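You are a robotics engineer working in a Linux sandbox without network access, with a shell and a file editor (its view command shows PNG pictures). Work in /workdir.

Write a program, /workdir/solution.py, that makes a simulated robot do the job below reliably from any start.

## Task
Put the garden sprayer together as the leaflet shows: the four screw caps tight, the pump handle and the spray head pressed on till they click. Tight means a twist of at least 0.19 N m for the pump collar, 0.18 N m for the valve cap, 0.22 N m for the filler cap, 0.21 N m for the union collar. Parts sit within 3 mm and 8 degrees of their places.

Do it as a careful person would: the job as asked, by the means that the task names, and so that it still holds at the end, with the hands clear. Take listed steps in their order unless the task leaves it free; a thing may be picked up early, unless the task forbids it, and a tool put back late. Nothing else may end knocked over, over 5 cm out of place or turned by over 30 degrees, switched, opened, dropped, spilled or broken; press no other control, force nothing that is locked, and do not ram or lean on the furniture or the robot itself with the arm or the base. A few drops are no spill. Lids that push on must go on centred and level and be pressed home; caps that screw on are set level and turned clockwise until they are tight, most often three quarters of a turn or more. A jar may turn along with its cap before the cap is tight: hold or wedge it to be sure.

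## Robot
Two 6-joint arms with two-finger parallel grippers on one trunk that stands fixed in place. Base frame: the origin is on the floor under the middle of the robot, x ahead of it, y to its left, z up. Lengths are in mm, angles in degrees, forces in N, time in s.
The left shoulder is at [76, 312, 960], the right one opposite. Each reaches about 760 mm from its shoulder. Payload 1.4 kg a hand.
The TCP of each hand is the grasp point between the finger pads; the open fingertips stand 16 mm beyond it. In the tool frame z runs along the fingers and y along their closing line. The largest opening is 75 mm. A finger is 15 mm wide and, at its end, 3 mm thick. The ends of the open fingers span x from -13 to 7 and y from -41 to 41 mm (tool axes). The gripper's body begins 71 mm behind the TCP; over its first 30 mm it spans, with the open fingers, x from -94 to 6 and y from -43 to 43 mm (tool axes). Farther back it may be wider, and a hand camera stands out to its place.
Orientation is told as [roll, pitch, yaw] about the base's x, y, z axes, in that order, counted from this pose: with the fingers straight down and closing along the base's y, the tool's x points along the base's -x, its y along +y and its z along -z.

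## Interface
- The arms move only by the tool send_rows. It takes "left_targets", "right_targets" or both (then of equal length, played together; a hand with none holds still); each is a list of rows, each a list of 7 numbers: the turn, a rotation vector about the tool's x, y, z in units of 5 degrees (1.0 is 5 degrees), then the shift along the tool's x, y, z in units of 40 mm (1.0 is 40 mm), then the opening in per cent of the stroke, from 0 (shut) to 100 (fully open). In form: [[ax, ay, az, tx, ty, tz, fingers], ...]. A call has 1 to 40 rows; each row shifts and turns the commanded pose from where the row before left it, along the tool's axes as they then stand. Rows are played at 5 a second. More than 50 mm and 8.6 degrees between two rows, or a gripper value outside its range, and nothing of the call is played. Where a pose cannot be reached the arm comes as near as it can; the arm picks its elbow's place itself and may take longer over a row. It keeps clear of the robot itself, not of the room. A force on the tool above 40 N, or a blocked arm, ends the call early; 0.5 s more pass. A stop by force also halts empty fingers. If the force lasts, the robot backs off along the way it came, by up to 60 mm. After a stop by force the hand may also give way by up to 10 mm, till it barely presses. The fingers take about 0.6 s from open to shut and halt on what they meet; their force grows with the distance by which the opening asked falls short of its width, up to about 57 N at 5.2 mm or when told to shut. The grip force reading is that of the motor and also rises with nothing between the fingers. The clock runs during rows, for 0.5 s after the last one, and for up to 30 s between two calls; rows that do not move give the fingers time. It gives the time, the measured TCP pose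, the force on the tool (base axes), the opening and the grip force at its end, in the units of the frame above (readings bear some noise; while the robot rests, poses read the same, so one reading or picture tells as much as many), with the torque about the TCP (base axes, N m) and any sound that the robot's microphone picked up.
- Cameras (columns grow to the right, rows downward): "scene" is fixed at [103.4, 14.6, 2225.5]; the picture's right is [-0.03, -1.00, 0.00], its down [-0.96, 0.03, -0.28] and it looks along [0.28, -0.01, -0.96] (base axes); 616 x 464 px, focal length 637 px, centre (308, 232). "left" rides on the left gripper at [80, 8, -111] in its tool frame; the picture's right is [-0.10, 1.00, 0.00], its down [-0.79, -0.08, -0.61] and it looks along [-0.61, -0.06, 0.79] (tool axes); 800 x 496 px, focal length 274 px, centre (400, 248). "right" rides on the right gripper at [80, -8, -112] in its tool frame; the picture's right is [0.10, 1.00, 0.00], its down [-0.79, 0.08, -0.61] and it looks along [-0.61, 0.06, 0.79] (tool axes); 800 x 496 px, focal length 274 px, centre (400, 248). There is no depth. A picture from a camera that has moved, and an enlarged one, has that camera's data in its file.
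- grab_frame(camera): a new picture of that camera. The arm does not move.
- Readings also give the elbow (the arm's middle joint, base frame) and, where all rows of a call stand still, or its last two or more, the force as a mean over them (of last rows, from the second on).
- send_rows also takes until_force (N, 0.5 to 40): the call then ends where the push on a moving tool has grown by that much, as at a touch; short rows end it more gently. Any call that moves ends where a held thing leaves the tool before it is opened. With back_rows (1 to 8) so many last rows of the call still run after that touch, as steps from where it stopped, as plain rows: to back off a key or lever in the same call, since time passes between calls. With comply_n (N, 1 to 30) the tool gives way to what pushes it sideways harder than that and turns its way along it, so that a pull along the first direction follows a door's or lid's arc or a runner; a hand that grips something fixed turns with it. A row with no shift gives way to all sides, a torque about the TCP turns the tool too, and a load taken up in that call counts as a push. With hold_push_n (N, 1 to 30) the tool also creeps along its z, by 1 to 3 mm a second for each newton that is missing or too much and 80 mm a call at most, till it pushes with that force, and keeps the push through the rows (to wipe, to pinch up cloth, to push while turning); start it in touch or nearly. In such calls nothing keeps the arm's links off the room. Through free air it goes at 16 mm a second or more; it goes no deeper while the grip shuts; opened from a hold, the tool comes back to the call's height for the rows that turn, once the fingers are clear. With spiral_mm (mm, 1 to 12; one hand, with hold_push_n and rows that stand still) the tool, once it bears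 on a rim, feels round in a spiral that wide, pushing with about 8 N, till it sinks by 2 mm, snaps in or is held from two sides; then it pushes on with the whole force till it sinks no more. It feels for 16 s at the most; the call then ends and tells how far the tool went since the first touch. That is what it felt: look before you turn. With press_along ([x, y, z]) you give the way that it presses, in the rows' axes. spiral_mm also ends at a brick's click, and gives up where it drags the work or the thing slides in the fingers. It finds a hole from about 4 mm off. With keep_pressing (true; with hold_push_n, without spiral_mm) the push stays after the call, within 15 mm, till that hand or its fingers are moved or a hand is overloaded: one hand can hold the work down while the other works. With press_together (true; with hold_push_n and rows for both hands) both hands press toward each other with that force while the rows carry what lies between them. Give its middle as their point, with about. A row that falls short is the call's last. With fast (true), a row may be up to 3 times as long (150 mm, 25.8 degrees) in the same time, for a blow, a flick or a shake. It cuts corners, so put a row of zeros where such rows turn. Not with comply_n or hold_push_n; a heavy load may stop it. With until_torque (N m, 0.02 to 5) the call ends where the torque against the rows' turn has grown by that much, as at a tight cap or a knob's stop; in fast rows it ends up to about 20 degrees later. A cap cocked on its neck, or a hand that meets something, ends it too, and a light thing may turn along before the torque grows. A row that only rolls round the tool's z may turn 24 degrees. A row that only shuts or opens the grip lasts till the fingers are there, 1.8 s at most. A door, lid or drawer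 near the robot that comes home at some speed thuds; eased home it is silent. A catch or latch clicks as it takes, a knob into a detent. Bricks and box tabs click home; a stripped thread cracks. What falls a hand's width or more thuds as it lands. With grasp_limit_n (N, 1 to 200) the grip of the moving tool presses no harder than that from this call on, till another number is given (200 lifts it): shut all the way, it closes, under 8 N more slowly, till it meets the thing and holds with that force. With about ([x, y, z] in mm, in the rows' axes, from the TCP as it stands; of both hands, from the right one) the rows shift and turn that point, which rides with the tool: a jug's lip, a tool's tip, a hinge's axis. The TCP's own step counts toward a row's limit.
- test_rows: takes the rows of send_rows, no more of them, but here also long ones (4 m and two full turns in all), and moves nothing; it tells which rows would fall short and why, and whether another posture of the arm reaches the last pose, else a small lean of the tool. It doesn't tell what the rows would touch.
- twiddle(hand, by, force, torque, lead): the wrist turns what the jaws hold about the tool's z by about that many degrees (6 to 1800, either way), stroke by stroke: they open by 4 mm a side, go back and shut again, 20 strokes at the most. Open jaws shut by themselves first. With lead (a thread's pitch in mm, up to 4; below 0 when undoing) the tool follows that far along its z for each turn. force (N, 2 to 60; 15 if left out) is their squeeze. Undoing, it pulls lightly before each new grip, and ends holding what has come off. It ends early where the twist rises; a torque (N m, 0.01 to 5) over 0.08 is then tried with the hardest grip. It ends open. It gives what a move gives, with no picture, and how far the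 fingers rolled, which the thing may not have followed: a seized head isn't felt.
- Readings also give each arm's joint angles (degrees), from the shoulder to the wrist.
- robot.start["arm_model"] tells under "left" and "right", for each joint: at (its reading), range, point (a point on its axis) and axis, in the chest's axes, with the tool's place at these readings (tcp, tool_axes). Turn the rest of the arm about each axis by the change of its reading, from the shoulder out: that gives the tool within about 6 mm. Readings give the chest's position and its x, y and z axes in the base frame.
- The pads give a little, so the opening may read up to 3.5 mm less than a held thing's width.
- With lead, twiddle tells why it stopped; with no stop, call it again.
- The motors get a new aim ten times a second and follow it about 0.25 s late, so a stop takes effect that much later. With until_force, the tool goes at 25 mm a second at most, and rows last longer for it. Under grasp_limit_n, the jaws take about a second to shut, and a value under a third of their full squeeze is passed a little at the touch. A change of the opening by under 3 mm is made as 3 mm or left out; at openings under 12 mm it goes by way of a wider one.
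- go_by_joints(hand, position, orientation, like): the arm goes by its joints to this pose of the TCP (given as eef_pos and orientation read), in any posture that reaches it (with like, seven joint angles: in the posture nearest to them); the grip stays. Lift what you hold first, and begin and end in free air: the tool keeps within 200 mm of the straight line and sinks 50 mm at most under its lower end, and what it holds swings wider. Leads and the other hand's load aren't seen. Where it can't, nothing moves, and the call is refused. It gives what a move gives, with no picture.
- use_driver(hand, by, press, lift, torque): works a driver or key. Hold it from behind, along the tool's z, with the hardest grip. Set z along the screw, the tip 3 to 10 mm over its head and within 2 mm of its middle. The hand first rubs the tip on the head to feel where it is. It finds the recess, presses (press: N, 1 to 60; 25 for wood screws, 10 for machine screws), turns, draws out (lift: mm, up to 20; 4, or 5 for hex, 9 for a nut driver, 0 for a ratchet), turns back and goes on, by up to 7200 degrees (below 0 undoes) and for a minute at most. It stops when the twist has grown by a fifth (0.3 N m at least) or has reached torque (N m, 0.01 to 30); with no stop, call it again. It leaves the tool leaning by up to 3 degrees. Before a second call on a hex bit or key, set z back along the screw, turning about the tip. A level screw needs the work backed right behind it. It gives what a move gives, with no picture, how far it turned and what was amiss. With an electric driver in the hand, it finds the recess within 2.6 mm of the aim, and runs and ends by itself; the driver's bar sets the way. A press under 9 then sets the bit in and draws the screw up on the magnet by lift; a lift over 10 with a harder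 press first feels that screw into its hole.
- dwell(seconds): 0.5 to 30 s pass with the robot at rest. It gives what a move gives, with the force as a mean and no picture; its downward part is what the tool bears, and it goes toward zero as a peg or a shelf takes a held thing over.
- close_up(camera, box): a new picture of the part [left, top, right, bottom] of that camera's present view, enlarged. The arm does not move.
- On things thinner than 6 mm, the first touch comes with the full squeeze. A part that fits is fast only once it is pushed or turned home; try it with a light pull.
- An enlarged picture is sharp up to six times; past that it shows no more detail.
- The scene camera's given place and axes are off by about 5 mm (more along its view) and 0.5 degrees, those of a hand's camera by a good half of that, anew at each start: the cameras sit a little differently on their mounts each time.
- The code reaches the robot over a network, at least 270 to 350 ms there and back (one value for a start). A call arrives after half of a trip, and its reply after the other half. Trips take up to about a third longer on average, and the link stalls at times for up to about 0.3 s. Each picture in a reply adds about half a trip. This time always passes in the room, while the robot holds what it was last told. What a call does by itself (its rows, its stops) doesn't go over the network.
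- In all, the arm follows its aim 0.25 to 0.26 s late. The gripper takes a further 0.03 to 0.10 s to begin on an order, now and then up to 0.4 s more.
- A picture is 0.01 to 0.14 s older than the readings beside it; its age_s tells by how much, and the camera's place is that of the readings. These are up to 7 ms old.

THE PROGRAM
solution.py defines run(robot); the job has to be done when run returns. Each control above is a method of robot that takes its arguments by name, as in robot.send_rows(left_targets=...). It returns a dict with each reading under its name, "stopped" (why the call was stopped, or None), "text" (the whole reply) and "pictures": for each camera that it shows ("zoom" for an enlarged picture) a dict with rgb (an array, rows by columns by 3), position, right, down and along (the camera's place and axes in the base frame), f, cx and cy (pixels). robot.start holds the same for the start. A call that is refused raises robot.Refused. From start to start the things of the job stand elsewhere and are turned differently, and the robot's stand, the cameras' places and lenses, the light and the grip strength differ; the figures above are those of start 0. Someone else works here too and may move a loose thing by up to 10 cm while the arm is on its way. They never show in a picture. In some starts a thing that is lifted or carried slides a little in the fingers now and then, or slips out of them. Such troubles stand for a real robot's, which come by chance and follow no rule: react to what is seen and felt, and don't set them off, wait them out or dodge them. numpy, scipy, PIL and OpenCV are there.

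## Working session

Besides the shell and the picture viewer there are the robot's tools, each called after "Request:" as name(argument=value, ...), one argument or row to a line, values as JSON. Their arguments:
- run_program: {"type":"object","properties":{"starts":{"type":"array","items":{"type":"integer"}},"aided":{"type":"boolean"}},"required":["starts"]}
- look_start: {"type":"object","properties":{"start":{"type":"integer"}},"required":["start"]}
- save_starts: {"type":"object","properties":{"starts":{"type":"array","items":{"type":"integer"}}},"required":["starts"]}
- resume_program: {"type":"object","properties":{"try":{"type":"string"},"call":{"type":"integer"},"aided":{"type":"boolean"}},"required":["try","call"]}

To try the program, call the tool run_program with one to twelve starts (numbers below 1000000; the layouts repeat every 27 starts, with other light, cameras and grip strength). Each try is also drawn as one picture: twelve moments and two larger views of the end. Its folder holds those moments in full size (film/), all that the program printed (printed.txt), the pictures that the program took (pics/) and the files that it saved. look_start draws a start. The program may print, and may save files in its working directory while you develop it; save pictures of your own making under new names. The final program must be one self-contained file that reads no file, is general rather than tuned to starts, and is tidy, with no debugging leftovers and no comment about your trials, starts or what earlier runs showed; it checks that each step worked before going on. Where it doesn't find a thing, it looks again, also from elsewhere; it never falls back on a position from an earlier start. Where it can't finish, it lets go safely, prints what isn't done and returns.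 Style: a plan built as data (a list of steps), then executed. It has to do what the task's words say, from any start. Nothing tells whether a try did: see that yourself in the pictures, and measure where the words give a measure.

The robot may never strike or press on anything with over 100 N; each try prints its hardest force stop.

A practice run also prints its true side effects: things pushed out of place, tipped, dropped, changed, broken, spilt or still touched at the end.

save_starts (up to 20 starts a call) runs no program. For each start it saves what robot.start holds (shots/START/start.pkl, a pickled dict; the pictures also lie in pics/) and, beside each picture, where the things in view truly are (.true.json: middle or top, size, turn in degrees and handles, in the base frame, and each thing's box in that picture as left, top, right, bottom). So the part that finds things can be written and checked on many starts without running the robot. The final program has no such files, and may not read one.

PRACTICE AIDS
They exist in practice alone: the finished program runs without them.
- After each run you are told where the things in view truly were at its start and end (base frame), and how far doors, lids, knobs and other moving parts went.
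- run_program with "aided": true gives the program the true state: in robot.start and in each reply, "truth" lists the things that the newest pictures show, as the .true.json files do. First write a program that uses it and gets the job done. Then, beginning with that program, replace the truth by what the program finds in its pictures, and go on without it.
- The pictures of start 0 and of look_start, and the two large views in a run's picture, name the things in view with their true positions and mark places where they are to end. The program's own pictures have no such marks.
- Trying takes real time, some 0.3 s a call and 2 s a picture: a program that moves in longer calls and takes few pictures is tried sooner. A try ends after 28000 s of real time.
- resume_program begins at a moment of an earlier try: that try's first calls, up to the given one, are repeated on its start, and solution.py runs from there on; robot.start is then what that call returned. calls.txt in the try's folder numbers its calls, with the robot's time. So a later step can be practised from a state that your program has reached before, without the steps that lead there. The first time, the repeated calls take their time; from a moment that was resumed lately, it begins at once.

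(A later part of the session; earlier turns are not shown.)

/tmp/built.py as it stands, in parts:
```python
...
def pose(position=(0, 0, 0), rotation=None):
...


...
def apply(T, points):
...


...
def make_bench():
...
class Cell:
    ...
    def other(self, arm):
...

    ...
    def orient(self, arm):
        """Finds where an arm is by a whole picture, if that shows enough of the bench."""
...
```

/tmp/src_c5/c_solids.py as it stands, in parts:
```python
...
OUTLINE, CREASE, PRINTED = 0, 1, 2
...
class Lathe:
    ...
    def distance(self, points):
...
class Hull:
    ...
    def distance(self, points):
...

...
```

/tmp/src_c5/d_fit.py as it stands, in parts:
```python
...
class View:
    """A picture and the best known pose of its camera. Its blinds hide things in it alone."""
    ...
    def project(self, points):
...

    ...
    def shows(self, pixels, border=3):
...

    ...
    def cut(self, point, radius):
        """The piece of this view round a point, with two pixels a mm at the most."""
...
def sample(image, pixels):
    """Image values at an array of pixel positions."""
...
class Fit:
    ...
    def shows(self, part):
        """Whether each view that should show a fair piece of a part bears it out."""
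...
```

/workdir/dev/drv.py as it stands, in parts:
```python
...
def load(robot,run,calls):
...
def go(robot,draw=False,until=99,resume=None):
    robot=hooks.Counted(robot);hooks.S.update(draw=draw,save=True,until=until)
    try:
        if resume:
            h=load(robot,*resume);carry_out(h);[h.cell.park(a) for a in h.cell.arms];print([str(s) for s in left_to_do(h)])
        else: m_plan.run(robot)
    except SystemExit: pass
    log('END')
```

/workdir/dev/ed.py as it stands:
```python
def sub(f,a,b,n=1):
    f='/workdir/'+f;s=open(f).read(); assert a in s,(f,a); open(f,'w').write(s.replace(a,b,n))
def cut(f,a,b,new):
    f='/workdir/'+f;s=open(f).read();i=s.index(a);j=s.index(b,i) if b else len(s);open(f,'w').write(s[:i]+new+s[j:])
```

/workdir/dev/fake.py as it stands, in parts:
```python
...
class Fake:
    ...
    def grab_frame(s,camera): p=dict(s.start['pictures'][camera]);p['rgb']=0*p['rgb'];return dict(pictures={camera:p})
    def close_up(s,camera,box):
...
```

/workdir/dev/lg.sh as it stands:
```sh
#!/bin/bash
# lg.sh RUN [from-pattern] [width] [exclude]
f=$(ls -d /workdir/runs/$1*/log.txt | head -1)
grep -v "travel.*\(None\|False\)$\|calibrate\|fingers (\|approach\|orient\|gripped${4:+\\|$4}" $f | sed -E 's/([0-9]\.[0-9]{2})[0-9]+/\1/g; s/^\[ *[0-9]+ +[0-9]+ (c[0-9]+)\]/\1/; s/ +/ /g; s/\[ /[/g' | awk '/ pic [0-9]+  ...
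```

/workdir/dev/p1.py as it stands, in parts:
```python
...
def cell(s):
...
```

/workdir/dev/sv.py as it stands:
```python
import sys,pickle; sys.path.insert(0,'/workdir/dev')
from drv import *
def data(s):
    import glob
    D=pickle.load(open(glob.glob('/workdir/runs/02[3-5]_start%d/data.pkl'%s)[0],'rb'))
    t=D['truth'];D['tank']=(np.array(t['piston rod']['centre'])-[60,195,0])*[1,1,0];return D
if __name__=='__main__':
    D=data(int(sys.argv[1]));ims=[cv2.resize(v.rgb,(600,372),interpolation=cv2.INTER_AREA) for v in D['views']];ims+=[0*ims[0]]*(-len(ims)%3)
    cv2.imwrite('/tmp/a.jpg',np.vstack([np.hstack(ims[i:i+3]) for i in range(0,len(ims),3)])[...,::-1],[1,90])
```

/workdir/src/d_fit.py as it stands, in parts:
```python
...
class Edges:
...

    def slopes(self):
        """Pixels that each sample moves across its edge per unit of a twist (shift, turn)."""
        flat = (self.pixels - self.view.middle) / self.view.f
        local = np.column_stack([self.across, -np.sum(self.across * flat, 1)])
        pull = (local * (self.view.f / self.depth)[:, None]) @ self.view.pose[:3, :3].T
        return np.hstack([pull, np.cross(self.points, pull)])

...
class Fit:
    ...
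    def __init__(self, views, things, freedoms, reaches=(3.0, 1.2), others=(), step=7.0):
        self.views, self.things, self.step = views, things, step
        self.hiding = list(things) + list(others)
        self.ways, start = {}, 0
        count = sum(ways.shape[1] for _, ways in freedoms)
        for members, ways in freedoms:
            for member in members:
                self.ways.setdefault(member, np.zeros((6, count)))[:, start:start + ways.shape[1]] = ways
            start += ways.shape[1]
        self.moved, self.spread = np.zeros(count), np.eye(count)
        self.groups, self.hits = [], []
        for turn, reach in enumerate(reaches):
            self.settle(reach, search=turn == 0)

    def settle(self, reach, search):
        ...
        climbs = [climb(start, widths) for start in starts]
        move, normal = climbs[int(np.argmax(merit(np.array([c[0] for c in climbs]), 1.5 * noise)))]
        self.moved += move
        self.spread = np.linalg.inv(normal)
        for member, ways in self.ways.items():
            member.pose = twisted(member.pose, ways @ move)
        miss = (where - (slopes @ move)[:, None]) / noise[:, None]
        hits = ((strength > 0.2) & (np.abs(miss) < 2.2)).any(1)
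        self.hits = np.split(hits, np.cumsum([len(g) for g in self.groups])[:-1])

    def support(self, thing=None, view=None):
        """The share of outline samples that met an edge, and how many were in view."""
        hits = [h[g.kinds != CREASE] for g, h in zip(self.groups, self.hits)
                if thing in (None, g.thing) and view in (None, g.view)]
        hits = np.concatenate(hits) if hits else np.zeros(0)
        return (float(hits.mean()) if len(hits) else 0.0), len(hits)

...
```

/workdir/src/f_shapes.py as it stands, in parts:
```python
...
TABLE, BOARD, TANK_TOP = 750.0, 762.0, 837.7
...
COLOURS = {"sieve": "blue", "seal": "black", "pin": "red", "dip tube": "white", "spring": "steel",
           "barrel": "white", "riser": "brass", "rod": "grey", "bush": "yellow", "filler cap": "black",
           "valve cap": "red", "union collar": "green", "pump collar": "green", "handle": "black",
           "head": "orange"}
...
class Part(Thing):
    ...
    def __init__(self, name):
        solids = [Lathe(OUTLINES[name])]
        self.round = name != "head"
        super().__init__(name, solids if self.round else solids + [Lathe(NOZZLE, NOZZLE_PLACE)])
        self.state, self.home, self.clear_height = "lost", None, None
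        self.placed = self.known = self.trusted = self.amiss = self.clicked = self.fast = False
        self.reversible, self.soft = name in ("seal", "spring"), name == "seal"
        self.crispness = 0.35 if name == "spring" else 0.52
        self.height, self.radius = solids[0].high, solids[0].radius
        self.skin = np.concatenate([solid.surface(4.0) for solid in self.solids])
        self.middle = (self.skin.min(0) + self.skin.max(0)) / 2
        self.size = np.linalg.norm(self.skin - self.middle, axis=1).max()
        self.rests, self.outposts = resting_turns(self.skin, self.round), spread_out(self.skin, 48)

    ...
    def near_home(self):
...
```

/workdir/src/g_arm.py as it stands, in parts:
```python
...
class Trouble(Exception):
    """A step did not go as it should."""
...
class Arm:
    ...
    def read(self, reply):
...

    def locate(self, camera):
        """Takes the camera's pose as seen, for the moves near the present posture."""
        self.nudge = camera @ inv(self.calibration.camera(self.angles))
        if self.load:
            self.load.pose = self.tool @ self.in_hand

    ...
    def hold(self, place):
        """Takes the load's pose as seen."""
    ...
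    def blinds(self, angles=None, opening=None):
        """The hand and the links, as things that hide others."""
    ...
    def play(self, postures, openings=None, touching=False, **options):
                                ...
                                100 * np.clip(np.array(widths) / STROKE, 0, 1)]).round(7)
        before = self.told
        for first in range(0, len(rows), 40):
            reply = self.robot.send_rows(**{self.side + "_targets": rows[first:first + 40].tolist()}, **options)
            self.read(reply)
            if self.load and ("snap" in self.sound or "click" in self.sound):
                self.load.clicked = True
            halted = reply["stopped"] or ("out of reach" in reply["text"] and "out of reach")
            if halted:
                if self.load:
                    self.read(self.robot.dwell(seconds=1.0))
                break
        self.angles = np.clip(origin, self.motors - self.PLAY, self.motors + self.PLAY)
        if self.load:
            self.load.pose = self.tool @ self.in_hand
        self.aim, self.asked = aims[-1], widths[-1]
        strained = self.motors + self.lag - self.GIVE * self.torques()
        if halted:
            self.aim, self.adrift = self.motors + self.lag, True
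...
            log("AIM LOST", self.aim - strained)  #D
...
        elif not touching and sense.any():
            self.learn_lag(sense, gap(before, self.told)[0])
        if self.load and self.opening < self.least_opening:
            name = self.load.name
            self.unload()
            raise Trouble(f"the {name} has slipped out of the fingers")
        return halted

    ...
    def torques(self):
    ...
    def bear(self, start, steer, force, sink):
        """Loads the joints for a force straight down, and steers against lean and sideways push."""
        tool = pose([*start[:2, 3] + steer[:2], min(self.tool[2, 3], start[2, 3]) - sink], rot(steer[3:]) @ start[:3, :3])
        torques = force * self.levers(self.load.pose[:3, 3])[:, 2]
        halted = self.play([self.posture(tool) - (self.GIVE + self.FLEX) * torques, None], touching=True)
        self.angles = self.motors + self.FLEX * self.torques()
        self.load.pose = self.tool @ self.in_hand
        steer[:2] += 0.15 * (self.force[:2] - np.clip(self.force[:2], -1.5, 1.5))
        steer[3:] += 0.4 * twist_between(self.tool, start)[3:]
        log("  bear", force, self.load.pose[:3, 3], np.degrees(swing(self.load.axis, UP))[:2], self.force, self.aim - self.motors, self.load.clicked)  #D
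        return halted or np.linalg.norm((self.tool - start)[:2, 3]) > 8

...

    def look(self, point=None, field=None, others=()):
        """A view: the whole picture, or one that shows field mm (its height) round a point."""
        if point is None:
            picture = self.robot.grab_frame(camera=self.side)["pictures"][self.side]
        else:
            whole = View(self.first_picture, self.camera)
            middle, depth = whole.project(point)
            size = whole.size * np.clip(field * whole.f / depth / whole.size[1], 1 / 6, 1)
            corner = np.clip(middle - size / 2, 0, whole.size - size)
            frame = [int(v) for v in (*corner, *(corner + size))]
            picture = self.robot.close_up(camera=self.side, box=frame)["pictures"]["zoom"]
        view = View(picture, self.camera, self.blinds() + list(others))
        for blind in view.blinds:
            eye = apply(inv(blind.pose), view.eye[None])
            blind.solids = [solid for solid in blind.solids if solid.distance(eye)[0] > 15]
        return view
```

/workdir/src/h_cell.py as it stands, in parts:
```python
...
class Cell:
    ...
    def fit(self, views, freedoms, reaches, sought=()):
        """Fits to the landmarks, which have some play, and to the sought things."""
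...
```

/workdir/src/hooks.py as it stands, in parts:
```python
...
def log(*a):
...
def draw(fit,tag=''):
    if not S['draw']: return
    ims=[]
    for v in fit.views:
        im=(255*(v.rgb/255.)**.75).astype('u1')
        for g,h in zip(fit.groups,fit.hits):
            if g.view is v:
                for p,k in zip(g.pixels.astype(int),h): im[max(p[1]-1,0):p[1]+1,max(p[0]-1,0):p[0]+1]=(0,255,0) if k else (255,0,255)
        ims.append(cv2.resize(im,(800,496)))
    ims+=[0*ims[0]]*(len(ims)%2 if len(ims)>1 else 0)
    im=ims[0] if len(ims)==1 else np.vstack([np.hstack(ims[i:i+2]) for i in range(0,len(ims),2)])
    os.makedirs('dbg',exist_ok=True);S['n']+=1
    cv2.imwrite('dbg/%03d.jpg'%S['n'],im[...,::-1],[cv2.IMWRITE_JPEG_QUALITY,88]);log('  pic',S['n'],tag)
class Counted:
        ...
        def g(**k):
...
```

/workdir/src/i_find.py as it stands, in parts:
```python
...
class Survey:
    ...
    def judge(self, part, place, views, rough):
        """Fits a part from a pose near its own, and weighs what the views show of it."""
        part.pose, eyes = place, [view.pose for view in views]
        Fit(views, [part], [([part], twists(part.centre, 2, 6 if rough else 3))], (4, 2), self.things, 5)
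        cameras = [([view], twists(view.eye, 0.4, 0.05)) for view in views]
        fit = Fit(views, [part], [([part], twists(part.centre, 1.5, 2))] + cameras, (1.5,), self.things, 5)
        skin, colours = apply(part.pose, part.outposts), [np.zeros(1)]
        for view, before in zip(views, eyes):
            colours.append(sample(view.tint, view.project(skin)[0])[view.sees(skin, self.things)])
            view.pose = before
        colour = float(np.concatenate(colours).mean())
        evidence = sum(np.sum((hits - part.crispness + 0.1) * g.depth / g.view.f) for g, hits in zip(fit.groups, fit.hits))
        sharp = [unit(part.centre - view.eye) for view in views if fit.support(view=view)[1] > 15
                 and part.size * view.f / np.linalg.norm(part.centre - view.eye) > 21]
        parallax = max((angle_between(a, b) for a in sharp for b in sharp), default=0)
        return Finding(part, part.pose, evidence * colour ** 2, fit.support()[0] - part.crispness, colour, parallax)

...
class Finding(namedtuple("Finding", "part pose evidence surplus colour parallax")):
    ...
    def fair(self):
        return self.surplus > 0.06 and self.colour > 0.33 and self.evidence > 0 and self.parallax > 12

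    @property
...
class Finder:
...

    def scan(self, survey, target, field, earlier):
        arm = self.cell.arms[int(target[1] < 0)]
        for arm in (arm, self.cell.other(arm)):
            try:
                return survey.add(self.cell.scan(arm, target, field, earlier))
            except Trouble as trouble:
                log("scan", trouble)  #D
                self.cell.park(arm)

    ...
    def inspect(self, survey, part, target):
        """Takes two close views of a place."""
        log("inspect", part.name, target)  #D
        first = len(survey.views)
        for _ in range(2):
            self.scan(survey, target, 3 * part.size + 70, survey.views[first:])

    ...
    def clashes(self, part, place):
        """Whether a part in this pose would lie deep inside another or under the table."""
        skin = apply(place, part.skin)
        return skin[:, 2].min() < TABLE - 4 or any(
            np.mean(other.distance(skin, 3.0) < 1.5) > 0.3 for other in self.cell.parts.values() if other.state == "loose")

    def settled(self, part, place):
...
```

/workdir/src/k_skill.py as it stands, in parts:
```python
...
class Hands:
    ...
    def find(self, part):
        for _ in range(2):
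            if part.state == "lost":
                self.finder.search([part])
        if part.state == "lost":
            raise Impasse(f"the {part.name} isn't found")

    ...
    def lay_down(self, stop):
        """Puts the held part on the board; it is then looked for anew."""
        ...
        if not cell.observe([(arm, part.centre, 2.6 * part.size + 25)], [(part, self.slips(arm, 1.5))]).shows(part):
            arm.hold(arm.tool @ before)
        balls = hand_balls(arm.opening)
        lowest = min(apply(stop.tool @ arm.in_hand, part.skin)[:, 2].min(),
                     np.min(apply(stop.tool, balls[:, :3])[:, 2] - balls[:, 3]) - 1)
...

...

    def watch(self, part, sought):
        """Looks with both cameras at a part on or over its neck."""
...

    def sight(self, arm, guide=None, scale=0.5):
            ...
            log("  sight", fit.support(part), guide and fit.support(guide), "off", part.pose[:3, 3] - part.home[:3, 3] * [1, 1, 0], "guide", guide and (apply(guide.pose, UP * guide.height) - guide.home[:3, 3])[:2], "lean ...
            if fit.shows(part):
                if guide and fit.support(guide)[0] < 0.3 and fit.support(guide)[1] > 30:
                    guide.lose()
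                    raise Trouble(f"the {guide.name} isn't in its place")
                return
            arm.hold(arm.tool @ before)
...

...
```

```bash
cd /workdir/runs/031_start111; python - <<'E'
import json,glob,numpy as np
fs=sorted(glob.glob('pics/*.json'),key=lambda f:int(f.split('/')[-1].split('_')[0]))
for i,f in enumerate(fs):
    j=json.load(open(f))
    if 292<=i<304: print(i,f,np.round(j['position'],1),np.round(j['along'],3),j.get('age_s'))
E
```

```text
292 pics/727_zoom.json [ 460.3 -183.4  927.9] [-0.064  0.92  -0.386] 0.04
293 pics/733_zoom.json [260.6 166.5 954.8] [ 0.74  -0.591  0.32 ] 0.023
294 pics/734_zoom.json [ 463.  -183.2  927.1] [-0.1    0.917 -0.386] 0.026
295 pics/740_left.json [292.  320.6 902. ] [ 0.944 -0.033 -0.328] 0.039
296 pics/741_zoom.json [292.  320.6 901.9] [ 0.944 -0.033 -0.329] 0.02
297 pics/743_zoom.json [306.8 318.4 860.3] [ 0.947 -0.045 -0.318] 0.041
298 pics/747_left.json [ 347.3   86.5 1035.6] [ 0.717 -0.623 -0.314] 0.02
299 pics/749_right.json [ 269.9 -192.1 1030.7] [ 0.892  0.43  -0.139] 0.042
300 pics/750_zoom.json [ 346.5   87.  1034.7] [ 0.716 -0.622 -0.318] 0.033
301 pics/751_zoom.json [ 269.8 -192.1 1030.7] [ 0.892  0.43  -0.139] 0.035
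302 pics/752_zoom.json [ 346.4   87.  1034.8] [ 0.716 -0.622 -0.318] 0.026
303 pics/753_zoom.json [ 269.7 -192.1 1030.6] [ 0.892  0.43  -0.139] 0.048
```

```bash
cd /workdir; dev/lg.sh 031_start120 "c444" 200 "sweep" | head -30; cat src/c_solids.py | sed -n '/^class Thing/,$p'; python - <<'E'
import numpy as np; np.show_config()
E
```

```text
class Thing:
    """Solids at a pose. Those of a thing that isn't crisp only hide and obstruct."""

    def __init__(self, name, solids, place=None, crisp=True):
        self.name, self.solids, self.crisp = name, solids, crisp
        self.pose = np.eye(4) if place is None else place

    def edges(self, eye, spacing):
        eye = apply(inv(self.pose), eye)
        points, along, normals, kinds = stack_edges([s.edges(eye, spacing) for s in self.solids])
        R = self.pose[:3, :3]
        return apply(self.pose, points), along @ R.T, normals @ R.T, kinds

    def hides(self, eye, points):
        back = inv(self.pose)
        eye, points = apply(back, eye), apply(back, points)
        rays = unit(points - eye)
        hidden = np.zeros(len(points), bool)
        for solid in self.solids:
            near = ~hidden & (np.linalg.norm(np.cross(rays, solid.centre - eye), axis=1) < solid.size)
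            if near.any():
                hidden[near] = solid.hides(eye, points[near])
        return hidden

    def distance(self, points, within):
        """Distance of each point, or its value of within where it is farther than that."""
        points = apply(inv(self.pose), points)
        result = np.broadcast_to(within, len(points)).astype(float)
        for solid in self.solids:
            if solid.size:
                offsets = points - solid.centre
                near = np.nonzero(np.einsum("ij,ij->i", offsets, offsets) < (solid.size + within) ** 2)[0]
                if len(near):
                    result[near] = np.minimum(result[near], solid.distance(points[near]))
        return result
{
  "Compilers": {
    "c": {
      "name": "gcc",
      "linker": "ld.bfd",
      "version": "14.2.1",
      "commands": "cc"
    },
    "cython": {
      "name": "cython",
      "linker": "cython",
      "version": "3.2.1",
      "commands": "cython"
    },
    "c++": {
      "name": "gcc",
      "linker": "ld.bfd",
      "version": "14.2.1",
      "commands": "c++"
    }
  },
  "Machine Information": {
    "host": {
      "cpu": "x86_64",
      "family": "x86_64",
      "endian": "little",
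      "system": "linux"
    },
    "build": {
      "cpu": "x86_64",
      "family": "x86_64",
      "endian": "little",
      "system": "linux"
    }
  },
  "Build Dependencies": {
    "blas": {
      "name": "scipy-openblas",
      "found": true,
      "version": "0.3.30",
      "detection method": "pkgconfig",
      "openblas configuration": "OpenBLAS 0.3.30  USE64BITINT DYNAMIC_ARCH NO_AFFINITY Haswell MAX_THREADS=64",
      "pc file directory": "/project/.openblas"
    },
    "lapack": {
      "name": "scipy-openblas",
      "found": true,
      "version": "0.3.30",
      "detection method": "pkgconfig",
      "openblas configuration": "OpenBLAS 0.3.30  USE64BITINT DYNAMIC_ARCH NO_AFFINITY Haswell MAX_THREADS=64",
      "pc file directory": "/project/.openblas"
    }
  },
  "Python Information": {
    "path": "/tmp/build-env-w_be3r90/bin/python",
    "version": "3.13"
  },
  "SIMD Extensions": {
    "baseline": [
      "SSE",
      "SSE2",
      "SSE3"
    ],
    "found": [
      "SSSE3",
      "SSE41",
      "POPCNT",
      "SSE42",
      "AVX",
      "F16C",
      "FMA3",
      "AVX2",
      "AVX512F",
      "AVX512CD",
      "AVX512_SKX",
      "AVX512_CLX",
      "AVX512_CNL",
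      "AVX512_ICL"
    ],
    "not found": [
      "AVX512_KNL",
      "AVX512_KNM",
      "AVX512_SPR"
    ]
  }
}
numpy/__config__.py:155: UserWarning: Install `pyyaml` for better output
  warnings.warn("Install `pyyaml` for better output", stacklevel=1)
```

```bash
cd /workdir; dev/lg.sh 031_start120 "STEP 3" 200 "sweep" | tail -n +52 | head -40
```

```text
c429 inspect dip tube [-65.04 -426.33 765. ]
c435 finding dip tube [0.87 -76.17 818.74] 0.49 [-0.07 -0.11 0.26 42.51] True #139
c435 inspect dip tube [135.65 -436.18 765. ]
c441 finding dip tube [0.87 -76.17 818.74] 0.49 [-0.07 -0.11 0.26 42.51] True #141
c462 scan the left arm has no place to look from #148
c472 finding dip tube [-48.78 59.23 807.47] 67.04 [0. 0.48 0. 0. ] True #151
c472 finding head [-225.33 -225.19 770.49] 37.47 [-0.21 -0.04 0.39 0. ] False
c472 inspect dip tube [-223.61 337.62 765. ]
c478 finding dip tube [0.75 -76.56 817.79] 1.3 [-0.04 -0.1 0.31 36.24] True #153
c478 inspect dip tube [-238.22 234.77 765. ]
c484 finding dip tube [0.75 -76.56 817.79] 1.3 [-0.04 -0.1 0.31 36.24] True #155
c484 inspect dip tube [36.87 -319.72 777. ]
c490 finding dip tube [0.75 -76.56 817.79] 1.3 [-0.04 -0.1 0.31 36.24] True #157
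c490 scan the left arm has no place to look from
c491 scan the right arm has no place to look from
c520 finding head [-199.3 -245.34 772.86] 89.22 [10.17 0.31 0.38 40.42] False #166
c520 finding dip tube [0.75 -76.56 817.79] 1.3 [-0.04 -0.1 0.31 36.24] True
c520 inspect dip tube [-233. -157.4 765. ]
c526 finding dip tube [0.75 -76.56 817.79] 1.3 [-0.04 -0.1 0.31 36.24] True #168
c526 inspect dip tube [160.28 -210.19 777. ]
c532 finding dip tube [153.13 -205.26 766.77] 89.38 [4.89 0.18 0.55 30.06] True #170
c532 TROUBLE fit the dip tube : the dip tube can't be grasped
c532 STEP 3 fit the dip tube
c534 inspect dip tube [153. -204. 800.]
c540 finding dip tube [153.52 -206.7 768.78] 86.08 [1.07 0.1 0.54 3.86] True #172
c546 finding dip tube [153.52 -206.7 768.78] 86.08 [1.07 0.1 0.54 3.86] True #174
c546 finding head [217.78 -483.66 763.58] 25.58 [-0.15 -0.36 0.08 0. ] False
c546 inspect dip tube [157.58 -432.38 765. ]
c546 scan the right arm has no place to look from
c547 scan the left arm has no place to look from
c550 finding dip tube [153.52 -206.7 768.78] 86.08 [1.07 0.1 0.54 3.86] True #175
c550 inspect dip tube [39.64 -320.12 777. ]
c557 finding dip tube [155.62 -204.74 762.97] 87.93 [-1.55 -0.03 0.58 16.54] True #177
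c557 inspect dip tube [-90.41 -318.11 777. ]
c563 finding dip tube [-68.97 -320.29 753.16] 99.46 [-3.81 -0.2 0.53 45.68] True #179
c595 finding head [-205.2 -244.82 771.1 ] 166.29 [0.27 0.07 0.33 0. ] False #189
c595 finding dip tube [155.76 -204.64 762.44] 88.26 [-4.25 -0.25 0.61 0. ] True
c595 inspect dip tube [-20.24 25.65 852.2 ]
c601 finding dip tube [155.76 -204.64 762.44] 88.26 [-4.25 -0.25 0.61 0. ] True #191
c601 inspect dip tube [150.68 -207.93 777. ]
```

```bash
cd /workdir; dev/lg.sh 031_start120 . 200 "sweep" | sed -n '1,/STEP 0/p' | head -50; for r in runs/031*; do grep -m1 "STEP 0" $r/log.txt; done
```

```text
c12 [0.19 0.06 0.48 -1.28 0.4 1.65 -7.22 -16.35 0.25 -2.53 2.74 -4.55 -0.35 0.36 0.23] #3
c20 [0.53 -0.11 0.19 0.75 -1.43 -3.38 2.09 -10.9 -0.67 -1.22 2.05 -0.83 -0.2 -0.11 0.32] #6
c21 finding rod [60.55 195.31 831.54] 0.41 [33.8 0.32 0.66 34.22] False
c21 finding dip tube [60.51 -190.68 810.84] 1.2 [15.79 0.26 0.44 22.2 ] False
c21 finding barrel [61.01 265.14 805.83] 1.8 [-0.5 -0.42 0.07 36.29] False
c21 finding dip tube [60.51 -190.68 810.84] 1.2 [15.79 0.26 0.44 22.2 ] False
c21 finding barrel [61.01 265.14 805.83] 1.8 [-0.5 -0.42 0.07 36.29] False
c48 finding pump collar [-24.95 315.72 783.19] 0.92 [136.47 0.37 0.86 90.54] False #15
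c48 finding barrel [120.79 252.12 808.8 ] 0.1 [68.11 0.44 0.73 59.81] False
c48 finding valve cap [10.33 137.22 774.66] 1.18 [56.13 0.3 0.86 27.53] False
c48 finding bush [-63.47 150.92 771.22] 0.54 [48.51 0.45 0.71 65.46] False
c48 finding handle [-30.13 240.75 776.38] 0.09 [32.62 0.34 0.65 37.05] False
c48 finding dip tube [60.08 -190.06 811.84] 0.07 [26.14 0.31 0.6 68.57] False
c48 finding seal [-199.36 258.15 767.34] 179.28 [23.85 0.4 0.67 0. ] False
c48 finding pin [-210.11 78.25 785.94] 0.62 [21.98 0.32 0.73 43.06] False
c48 finding union collar [115.23 -256.38 778.04] 0.96 [20.49 0.26 0.54 61.58] False
c48 finding spring [-142.29 218.42 771.31] 177.95 [16.67 0.44 0.57 0. ] False
c48 finding filler cap [-12.91 -241.58 771.35] 0.44 [15.17 0.47 0.48 0. ] False
c48 finding riser [-10.57 -303.12 792.32] 2.34 [13.42 0.14 0.63 75.73] False
c48 finding sieve [-212.24 -37.34 775.53] 3.16 [8.74 0.32 0.78 0. ] False
c48 finding head [-200.61 -247.11 766.52] 56.13 [1.11 0.04 0.37 78.62] False
c48 finding union collar [115.37 -256.16 777.96] 1.04 [46.41 0.33 0.78 61.57] False
c48 finding seal [-199.36 258.15 767.34] 179.28 [23.85 0.4 0.67 0. ] False
c48 finding spring [-142.29 218.42 771.31] 177.95 [16.67 0.44 0.57 0. ] False
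c48 finding filler cap [-12.91 -241.58 771.35] 0.44 [15.17 0.47 0.48 0. ] False
c48 finding riser [-10.57 -303.12 792.32] 2.34 [13.42 0.14 0.63 75.73] False
c48 finding sieve [-212.24 -37.34 775.53] 3.16 [8.74 0.32 0.78 0. ] False
c48 finding head [-200.61 -247.11 766.52] 56.13 [1.11 0.04 0.37 78.62] False
c48 finding seal [-199.36 258.15 767.34] 179.28 [23.85 0.4 0.67 0. ] False
c48 finding spring [-142.29 218.42 771.31] 177.95 [16.67 0.44 0.57 0. ] False
c48 finding filler cap [-12.91 -241.58 771.35] 0.44 [15.17 0.47 0.48 0. ] False
c48 finding riser [-10.57 -303.12 792.32] 2.34 [13.42 0.14 0.63 75.73] False
c48 finding sieve [-212.24 -37.34 775.53] 3.16 [8.74 0.32 0.78 0. ] False
c48 finding head [-200.61 -247.11 766.52] 56.13 [1.11 0.04 0.37 78.62] False
c48 inspect sieve [-209.08 -41.91 775.74]
c54 finding sieve [-209.86 -30.85 783.79] 0.2 [46.75 0.44 0.77 74.31] True #17
c54 inspect seal [-11.94 -244.85 772.61]
c60 finding filler cap [-14.04 -239.77 772.68] 0.18 [26.29 0.44 0.58 53.08] True #19
c60 inspect spring [-142.15 215.46 767.87]
c66 finding spring [-141.94 219.38 770.82] 0.84 [14.96 0.49 0.51 39.87] True #21
c66 inspect riser [-191.97 -227.32 777. ]
c72 finding riser [-197.21 -224.06 782.79] 123.2 [-6.87 -0.38 0.34 51.22] True #23
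c72 inspect head [-200.81 -228.25 777. ]
c78 finding head [-198.62 -245.31 772.97] 89.84 [14.05 0.43 0.32 42.3 ] True #25
c78 inspect seal [-194.68 248.66 772.61]
c84 finding seal [-198.77 258.92 768.94] 179.43 [39.62 0.45 0.66 41.69] True #27
c84 inspect riser [-5.82 -303.32 777. ]
c90 finding riser [-10.21 -301.15 793.01] 0.22 [47.67 0.41 0.72 48.85] True #29
c90 inspect head [54.31 262.21 794.5 ]
c96 finding head [64.76 278.13 770.75] 93.61 [-4.42 -0.33 0.34 22.05] True #31
[ 307  66 c105] STEP 0 fit the sieve
[ 365  80 c129] STEP 0 fit the sieve
[ 321  79 c96] STEP 0 fit the sieve
[ 293  61 c95] STEP 0 fit the sieve
[ 257  55 c77] STEP 0 fit the sieve
[ 317  70 c98] STEP 0 fit the sieve
[ 273  59 c84] STEP 0 fit the sieve
[ 451 122 c170] STEP 0 fit the sieve
```

```bash
cd /workdir/runs/031_start120; python - <<'E'
import json,glob,numpy as np,cv2
fs=sorted(glob.glob('pics/*.png'),key=lambda f:int(f.split('/')[-1].split('_')[0]))
print([f[5:] for f in fs[:50]])
z=[f for f in fs if 'zoom' in f and 20<int(f.split('/')[-1].split('_')[0])<110]
ims=[cv2.putText(cv2.resize(cv2.imread(f),(400,248)),f[5:8],(5,20),0,.7,(0,0,255),2) for f in z[:24]]
ims+=[0*ims[0]]*(-len(ims)%4)
cv2.imwrite('/tmp/a.jpg',np.vstack([np.hstack(ims[i:i+4]) for i in range(0,len(ims),4)]))
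E
```

```text
['000_scene.png', '000_left.png', '000_right.png', '009_zoom.png', '010_zoom.png', '013_zoom.png', '017_zoom.png', '021_zoom.png', '022_zoom.png', '025_zoom.png', '028_zoom.png', '032_left.png', '034_zoom.png', '036_right.png', '037_zoom.png', '041_left.png', '042_zoom.png', '045_right.png', '046_zoom.png', '049_right.png', '050_zoom.png', '052_left.png', '054_zoom.png', '057_left.png', '058_zoom.png', '060_left.png', '061_zoom.png', '064_right.png', '065_zoom.png', '068_right.png', '069_zoom.png', '071_right.png', '072_zoom.png', '075_right.png', '076_zoom.png', '078_right.png', '079_zoom.png', '082_left.png', '083_zoom.png', '085_left.png', '086_zoom.png', '089_right.png', '090_zoom.png', '092_right.png', '093_zoom.png', '095_right.png', '097_zoom.png', '099_right.png', '100_zoom.png', '102_left.png']
```

View /tmp/a.jpg

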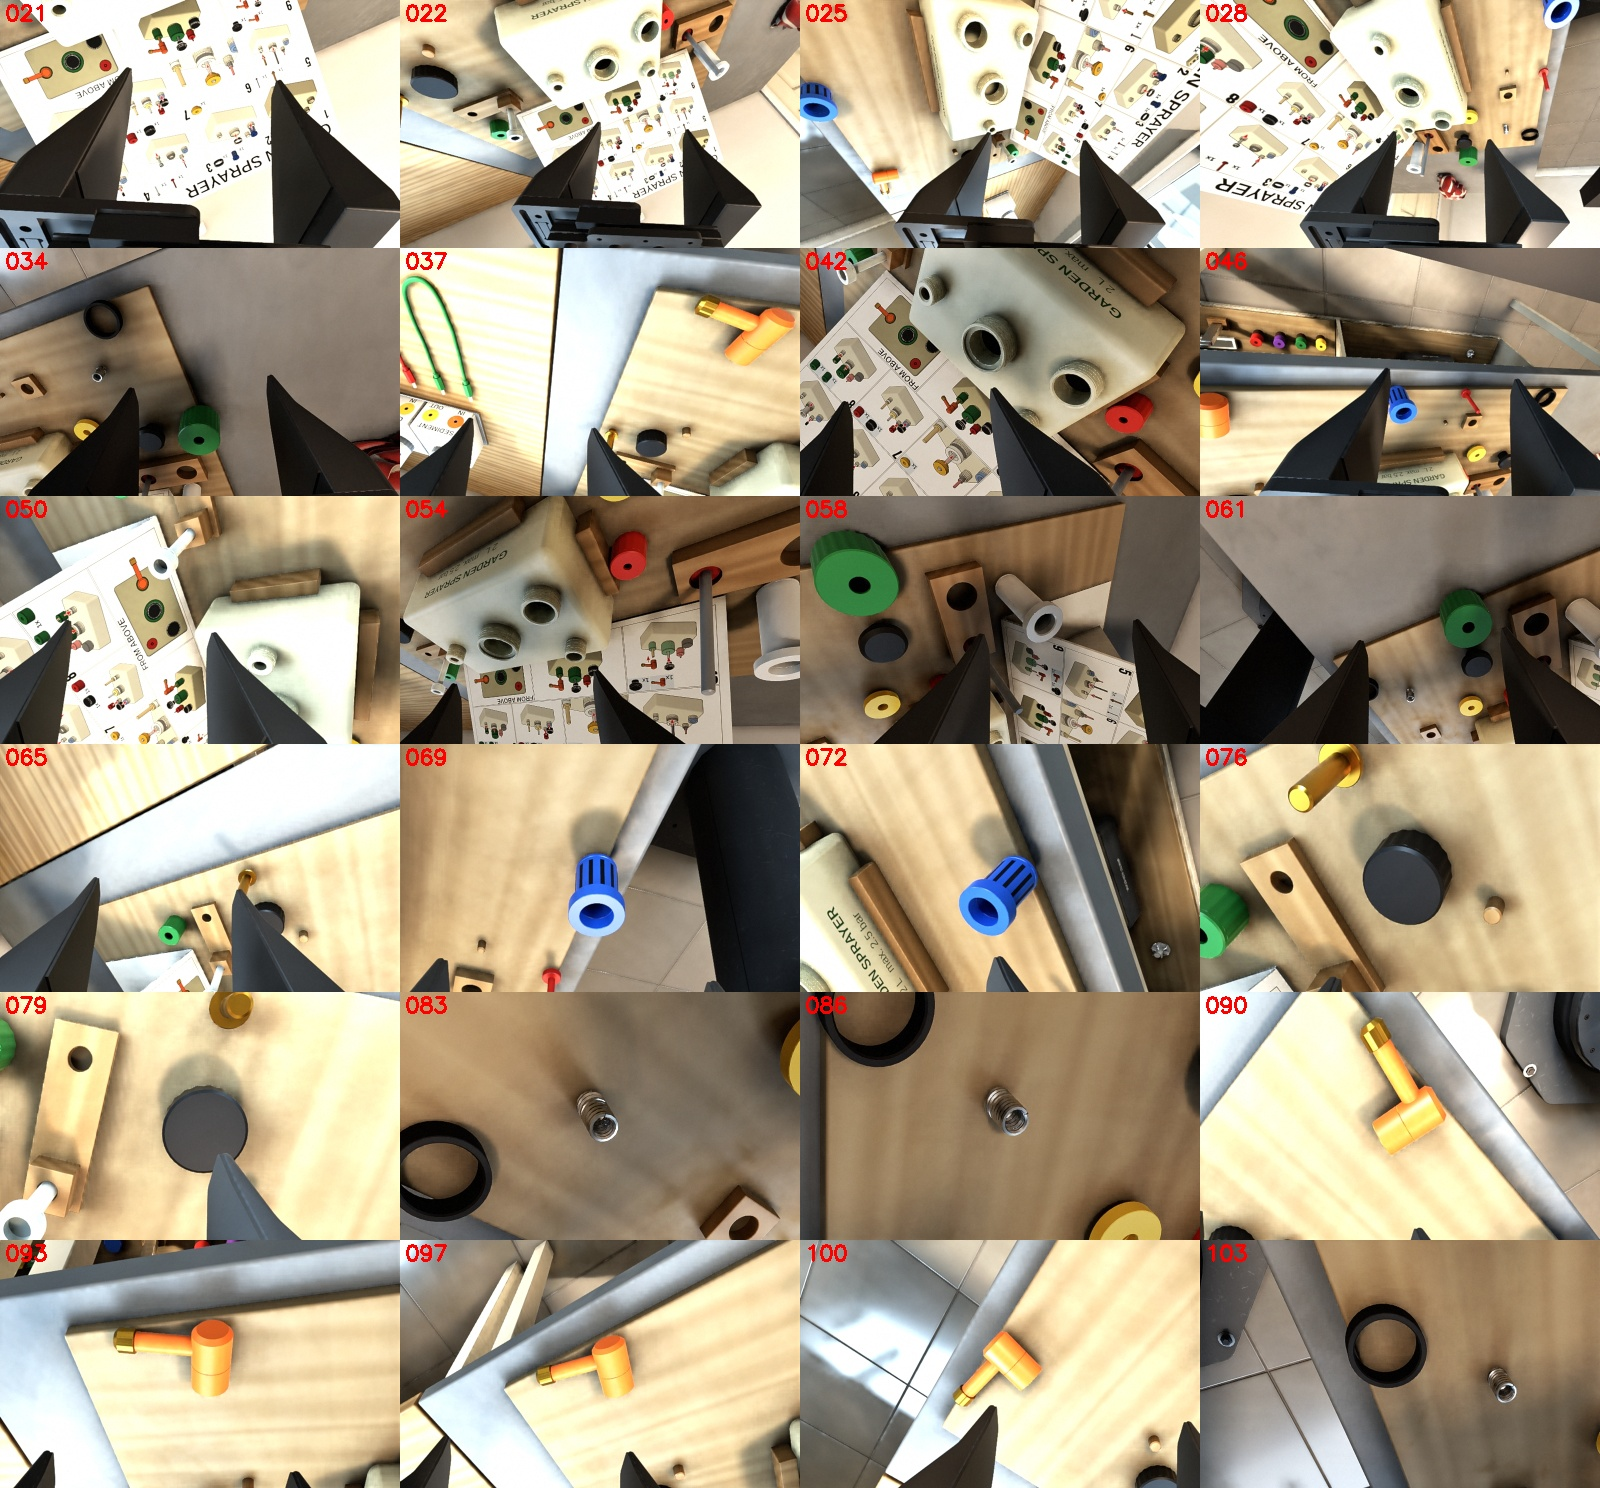

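```bash
cd /workdir/dev; python - <<'E'
from ed import *
# lost aim: only while pressing
sub('src/g_arm.py','''        strained = self.motors + self.lag - self.GIVE * self.torques()
        if halted:
            self.aim, self.adrift = self.motors + self.lag, True
        elif touching and np.abs(self.aim - strained).max() > 6:
            log("AIM LOST", self.aim - strained)  #D
            self.aim, self.adrift, halted = strained, True, "the arm has let go of its aim"
''','''        if halted:
            self.aim, self.adrift = self.motors + self.lag, True
''')
sub('src/g_arm.py','''        self.angles = self.motors + self.FLEX * self.torques()
        self.load.pose''','''        strained = self.motors + self.lag - self.GIVE * self.torques()
        if np.abs(self.aim - strained).max() > 12:
            log("AIM LOST", self.aim - strained)  #D
            self.aim, self.adrift, halted = strained, True, "the robot has set its commanded pose anew"
        self.angles = self.motors + self.FLEX * self.torques()
        self.load.pose''')
sub('src/g_arm.py','''        self.angles = np.clip(origin, self.motors - self.PLAY, self.motors + self.PLAY)
        if self.load:
            self.load.pose = self.tool @ self.in_hand
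        self.aim, self.asked''','''        self.trail(origin)
        self.aim, self.asked''')
sub('src/g_arm.py','''    def locate(self, camera):''','''    def trail(self, origin):
        """Lets the links follow the motors from where they were."""
        self.angles = np.clip(origin, self.motors - self.PLAY, self.motors + self.PLAY)
        if self.load:
            self.load.pose = self.tool @ self.in_hand

    def locate(self, camera):''')
cut('src/g_arm.py','    def look(self','        view = View(picture, self.camera, self.blinds()','''    def picture(self, frame):
        """A picture that is taken with the arm at rest."""
        for _ in range(4):
            before = self.told
            reply = self.robot.close_up(camera=self.side, box=frame) if frame else self.robot.grab_frame(camera=self.side)
            self.read(reply)
            self.trail(self.angles)
            if gap(before, self.told)[0] < 0.9:
                break
            log("  unsteady", gap(before, self.told))  #D
        return reply["pictures"]["zoom" if frame else self.side]

    def frame(self, point, field):
        whole = View(self.first_picture, self.camera)
        middle, depth = whole.project(point)
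        size = whole.size * np.clip(field * whole.f / depth / whole.size[1], 1 / 6, 1)
        corner = np.clip(middle - size / 2, 0, whole.size - size)
        return [int(v) for v in (*corner, *(corner + size))]

    def look(self, point=None, field=None, others=()):
        """A view: the whole picture, or one that shows field mm (its height) round a point."""
        picture = self.picture(None if point is None else self.frame(point, field))
''')
# glare
sub('src/c_solids.py','''    """Solids at a pose. Those of a thing that isn't crisp only hide and obstruct."""
''','''    """Solids at a pose. Those of a thing that isn't crisp only hide and obstruct."""

    pale = True
''')
sub('src/f_shapes.py','''        self.crispness = 0.35 if name == "spring" else 0.52
''','''        self.crispness, self.pale = 0.35 if name == "spring" else 0.52, COLOURS[name] == "white"
''')
sub('src/d_fit.py','''    def slopes(self):''','''    def dazzled(self):
        """Which samples lie where the picture is too bright to show the edge of a pale thing."""
        return self.thing.pale & (sample(self.view.rgb, self.pixels).mean(1) > 226)

    def slopes(self):''')
sub('src/d_fit.py','''        self.hits = np.split(hits, np.cumsum([len(g) for g in self.groups])[:-1])
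''','''        for g, met in zip(self.groups, np.split(hits, np.cumsum([len(g) for g in self.groups])[:-1])):
            g.hits, g.telling = met, met | ~g.dazzled()
''')
sub('src/d_fit.py','''        self.groups, self.hits = [], []
''','''        self.groups = []
''')
sub('src/d_fit.py','''        hits = [h[g.kinds != CREASE] for g, h in zip(self.groups, self.hits)
''','''        hits = [g.hits[g.telling & (g.kinds != CREASE)] for g in self.groups
''')
sub('src/i_find.py','''sum(np.sum((hits - part.crispness + 0.1) * g.depth / g.view.f) for g, hits in zip(fit.groups, fit.hits))''','''sum(np.sum((g.hits - part.crispness + 0.1) * g.telling * g.depth / g.view.f) for g in fit.groups)''')
sub('src/hooks.py','''        for g,h in zip(fit.groups,fit.hits):
            if g.view is v:
                for p,k in zip(g.pixels.astype(int),h): im[max(p[1]-1,0):p[1]+1,max(p[0]-1,0):p[0]+1]=(0,255,0) if k else (255,0,255)''','''        for g in fit.groups:
            if g.view is v:
                for p,k,t in zip(g.pixels.astype(int),g.hits,g.telling): im[max(p[1]-1,0):p[1]+1,max(p[0]-1,0):p[0]+1]=(0,255,0) if k else (255,0,255) if t else (0,128,255)''')
# finder
sub('src/i_find.py','''        return self.surplus > 0.06 and self.colour > 0.33 and self.evidence > 0 and self.parallax > 12
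''','''        least_colour = np.interp(self.surplus, [0.2, 0.4], [0.33, 0.18])
        return self.surplus > 0.06 and self.colour > least_colour and self.evidence > 0 and self.parallax > 12
''')
sub('src/i_find.py','''    def scan(self, survey, target, field, earlier):
        arm = self.cell.arms[int(target[1] < 0)]
''','''    def scan(self, survey, target, field, earlier, across=False):
        """Takes a view with the nearer arm, or with the one across the bench."""
        arm = self.cell.arms[int((target[1] < 0) != across)]
''')
sub('src/i_find.py','''        """Takes two close views of a place."""''','''        """Takes two close views of a place; near the bench's middle, one with each arm."""''')
sub('src/i_find.py','''        for _ in range(2):
            self.scan(survey, target, 3 * part.size + 70, survey.views[first:])
''','''        for across in (False, abs(target[1]) < 100):
            self.scan(survey, target, 3 * part.size + 70, survey.views[first:], across)
''')
sub('src/i_find.py','''        """Whether a part in this pose would lie deep inside another or under the table."""
        skin = apply(place, part.skin)
        return skin[:, 2].min() < TABLE - 4 or any(
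            np.mean(other.distance(skin, 3.0) < 1.5) > 0.3 for other in self.cell.parts.values() if other.state == "loose")
''','''        """Whether a part in this pose would lie deep inside another, in the leaflet's prop or under the table."""
        skin = apply(place, part.skin)
        others = [other for other in self.cell.parts.values() if other.state == "loose"]
        others += [thing for thing in self.cell.bench if thing.name == "prop"]
        return skin[:, 2].min() < TABLE - 4 or any(np.mean(other.distance(skin, 3.0) < 1.5) > 0.3 for other in others)
''')
sub('src/i_find.py','''        colour = float(np.concatenate(colours).mean())
''','''        colour = max(float(np.concatenate(colours).mean()), 0.4 * (part.pale and part.near_home()))
''')
# sight
sub('src/k_skill.py','''            arm.hold(arm.tool @ before)
        raise Trouble(f"the {part.name} isn't seen in the hand")''','''            arm.hold(arm.tool @ before)
            self.orient()
        raise Trouble(f"the {part.name} isn't seen in the hand")''')
sub('src/k_skill.py','''            if fit.shows(part):
                return
        part.pose = expected
''','''            if fit.shows(part):
                return
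            self.orient()
        part.pose = expected
''')
sub('src/k_skill.py','''    def watch(self, part, sought):''','''    def orient(self):
        for arm in self.cell.arms:
            self.cell.orient(arm)

    def watch(self, part, sought):''')
E
grep -n "\.hits" ../src/*.py f1.py | grep -v "g.hits"; cat f1.py | head -50
```

```text
from sv import *
import time,os
def tp(D,n):
    t=D['truth'][NAME.get(n,n)];return np.array(t['centre'])-D['tank'],t['tilt']
def go(s):
    D=data(s);c=D['f'].cell;c.parts={n:Part(n) for n in OUTLINES};c.bench=make_bench();F=Finder(c);sv=Survey(F.ground,c.things());t0=time.time()
    for v in D['views']: v.forget();v.heed=1.0;sv.add(v)
    last={part:[pose(STANDS[name]) for name in STANDS if name==part.name] for part in F.lost()}
    F.accept(sv,last,0,[]);F.accept(sv,last,3,[]);row=[]
    for n,p in c.parts.items():
        ce,tilt=tp(D,n)
        if p.state=='lost': row.append(n+':LOST')
        else:
            d=np.linalg.norm(p.centre-ce);a=angle_between(p.axis,UP);da=min(abs(a-tilt),abs(180-a-tilt) if p.reversible else 999)
            if d>2 or da>3: row.append('%s:d%.1f t%.0f/%.0f'%(n,d,a,tilt))
    print(s,'%.0fs'%(time.time()-t0),' | '.join(row),flush=True)
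if __name__=='__main__':
    os.chdir('/tmp')
    for s in sys.argv[1].split(','): go(int(s))
```

```bash
cd /workdir/dev; python - <<'E'
from ed import *
sub('dev/f1.py',"c.bench=make_bench();","c.bench=make_bench();[setattr(p,'home',pose([0,0,850.])) for p in c.parts.values()];")
E
grep -n "def data" -A12 sv.py | head -30; time python f1.py 54,58; time OPENBLAS_NUM_THREADS=1 OPENCV_FOR_THREADS_NUM=1 python f1.py 54,58
```

```text
3:def data(s):
4-    import glob
5-    D=pickle.load(open(glob.glob('/workdir/runs/02[3-5]_start%d/data.pkl'%s)[0],'rb'))
6-    t=D['truth'];D['tank']=(np.array(t['piston rod']['centre'])-[60,195,0])*[1,1,0];return D
7-if __name__=='__main__':
8-    D=data(int(sys.argv[1]));ims=[cv2.resize(v.rgb,(600,372),interpolation=cv2.INTER_AREA) for v in D['views']];ims+=[0*ims[0]]*(-len(ims)%3)
9-    cv2.imwrite('/tmp/a.jpg',np.vstack([np.hstack(ims[i:i+3]) for i in range(0,len(ims),3)])[...,::-1],[1,90])Traceback (most recent call last):
  File "/workdir/dev/f1.py", line 19, in <module>
    for s in sys.argv[1].split(','): go(int(s))
                                     ~~^^^^^^^^
  File "/workdir/dev/f1.py", line 6, in go
    D=data(s);c=D['f'].cell;c.parts={n:Part(n) for n in OUTLINES};c.bench=make_bench();[setattr(p,'home',pose([0,0,850.])) for p in c.parts.values()];F=Finder(c);sv=Survey(F.ground,c.things());t0=time.time()
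  File "/workdir/dev/sv.py", line 5, in data
    D=pickle.load(open(glob.glob('/workdir/runs/02[3-5]_start%d/data.pkl'%s)[0],'rb'))
AttributeError: Can't get attribute 'Fitter' on <module 'k_skill' from '/workdir/src/k_skill.py'>

real	0m0.590s
user	0m0.558s
sys	0m0.106s
Traceback (most recent call last):
  File "/workdir/dev/f1.py", line 19, in <module>
    for s in sys.argv[1].split(','): go(int(s))
                                     ~~^^^^^^^^
  File "/workdir/dev/f1.py", line 6, in go
    D=data(s);c=D['f'].cell;c.parts={n:Part(n) for n in OUTLINES};c.bench=make_bench();[setattr(p,'home',pose([0,0,850.])) for p in c.parts.values()];F=Finder(c);sv=Survey(F.ground,c.things());t0=time.time()
  File "/workdir/dev/sv.py", line 5, in data
    D=pickle.load(open(glob.glob('/workdir/runs/02[3-5]_start%d/data.pkl'%s)[0],'rb'))
AttributeError: Can't get attribute 'Fitter' on <module 'k_skill' from '/workdir/src/k_skill.py'>

real	0m0.389s
user	0m0.343s
sys	0m0.044s
```

```bash
cd /workdir/dev; sed -i '2a import k_skill; k_skill.Fitter=k_skill.Hands' sv.py; head -4 sv.py; time python f1.py 54,58; time OPENBLAS_NUM_THREADS=1 OPENCV_FOR_THREADS_NUM=1 python f1.py 54,58
```

```text
import sys,pickle; sys.path.insert(0,'/workdir/dev')
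from drv import *
import k_skill; k_skill.Fitter=k_skill.Hands
def data(s):
54 35s seal:LOST | spring:LOST | filler cap:LOST | handle:LOST | head:LOST
58 30s seal:LOST | spring:LOST | bush:LOST | valve cap:LOST
54 35s seal:LOST | spring:LOST | filler cap:LOST | handle:LOST | head:LOST
58 31s seal:LOST | spring:LOST | bush:LOST | valve cap:LOST
real	1m5.804s
user	1m8.554s
sys	0m0.576s

real	1m6.871s
user	1m6.297s
sys	0m0.215s
```

```bash
cd /workdir; sed -i "s/    log('END')/    import resource;log('END',resource.getrusage(0).ru_maxrss\/\/1024,'MB')/" dev/drv.py; tail -2 dev/drv.py; cat solution.py; rm -rf runs/02[4-9]*/pics
```

```text
    except SystemExit: pass
    import resource;log('END',resource.getrusage(0).ru_maxrss//1024,'MB')
import sys; sys.path.insert(0,'/workdir/dev')
from drv import go
def run(robot): go(robot,draw=True)
```

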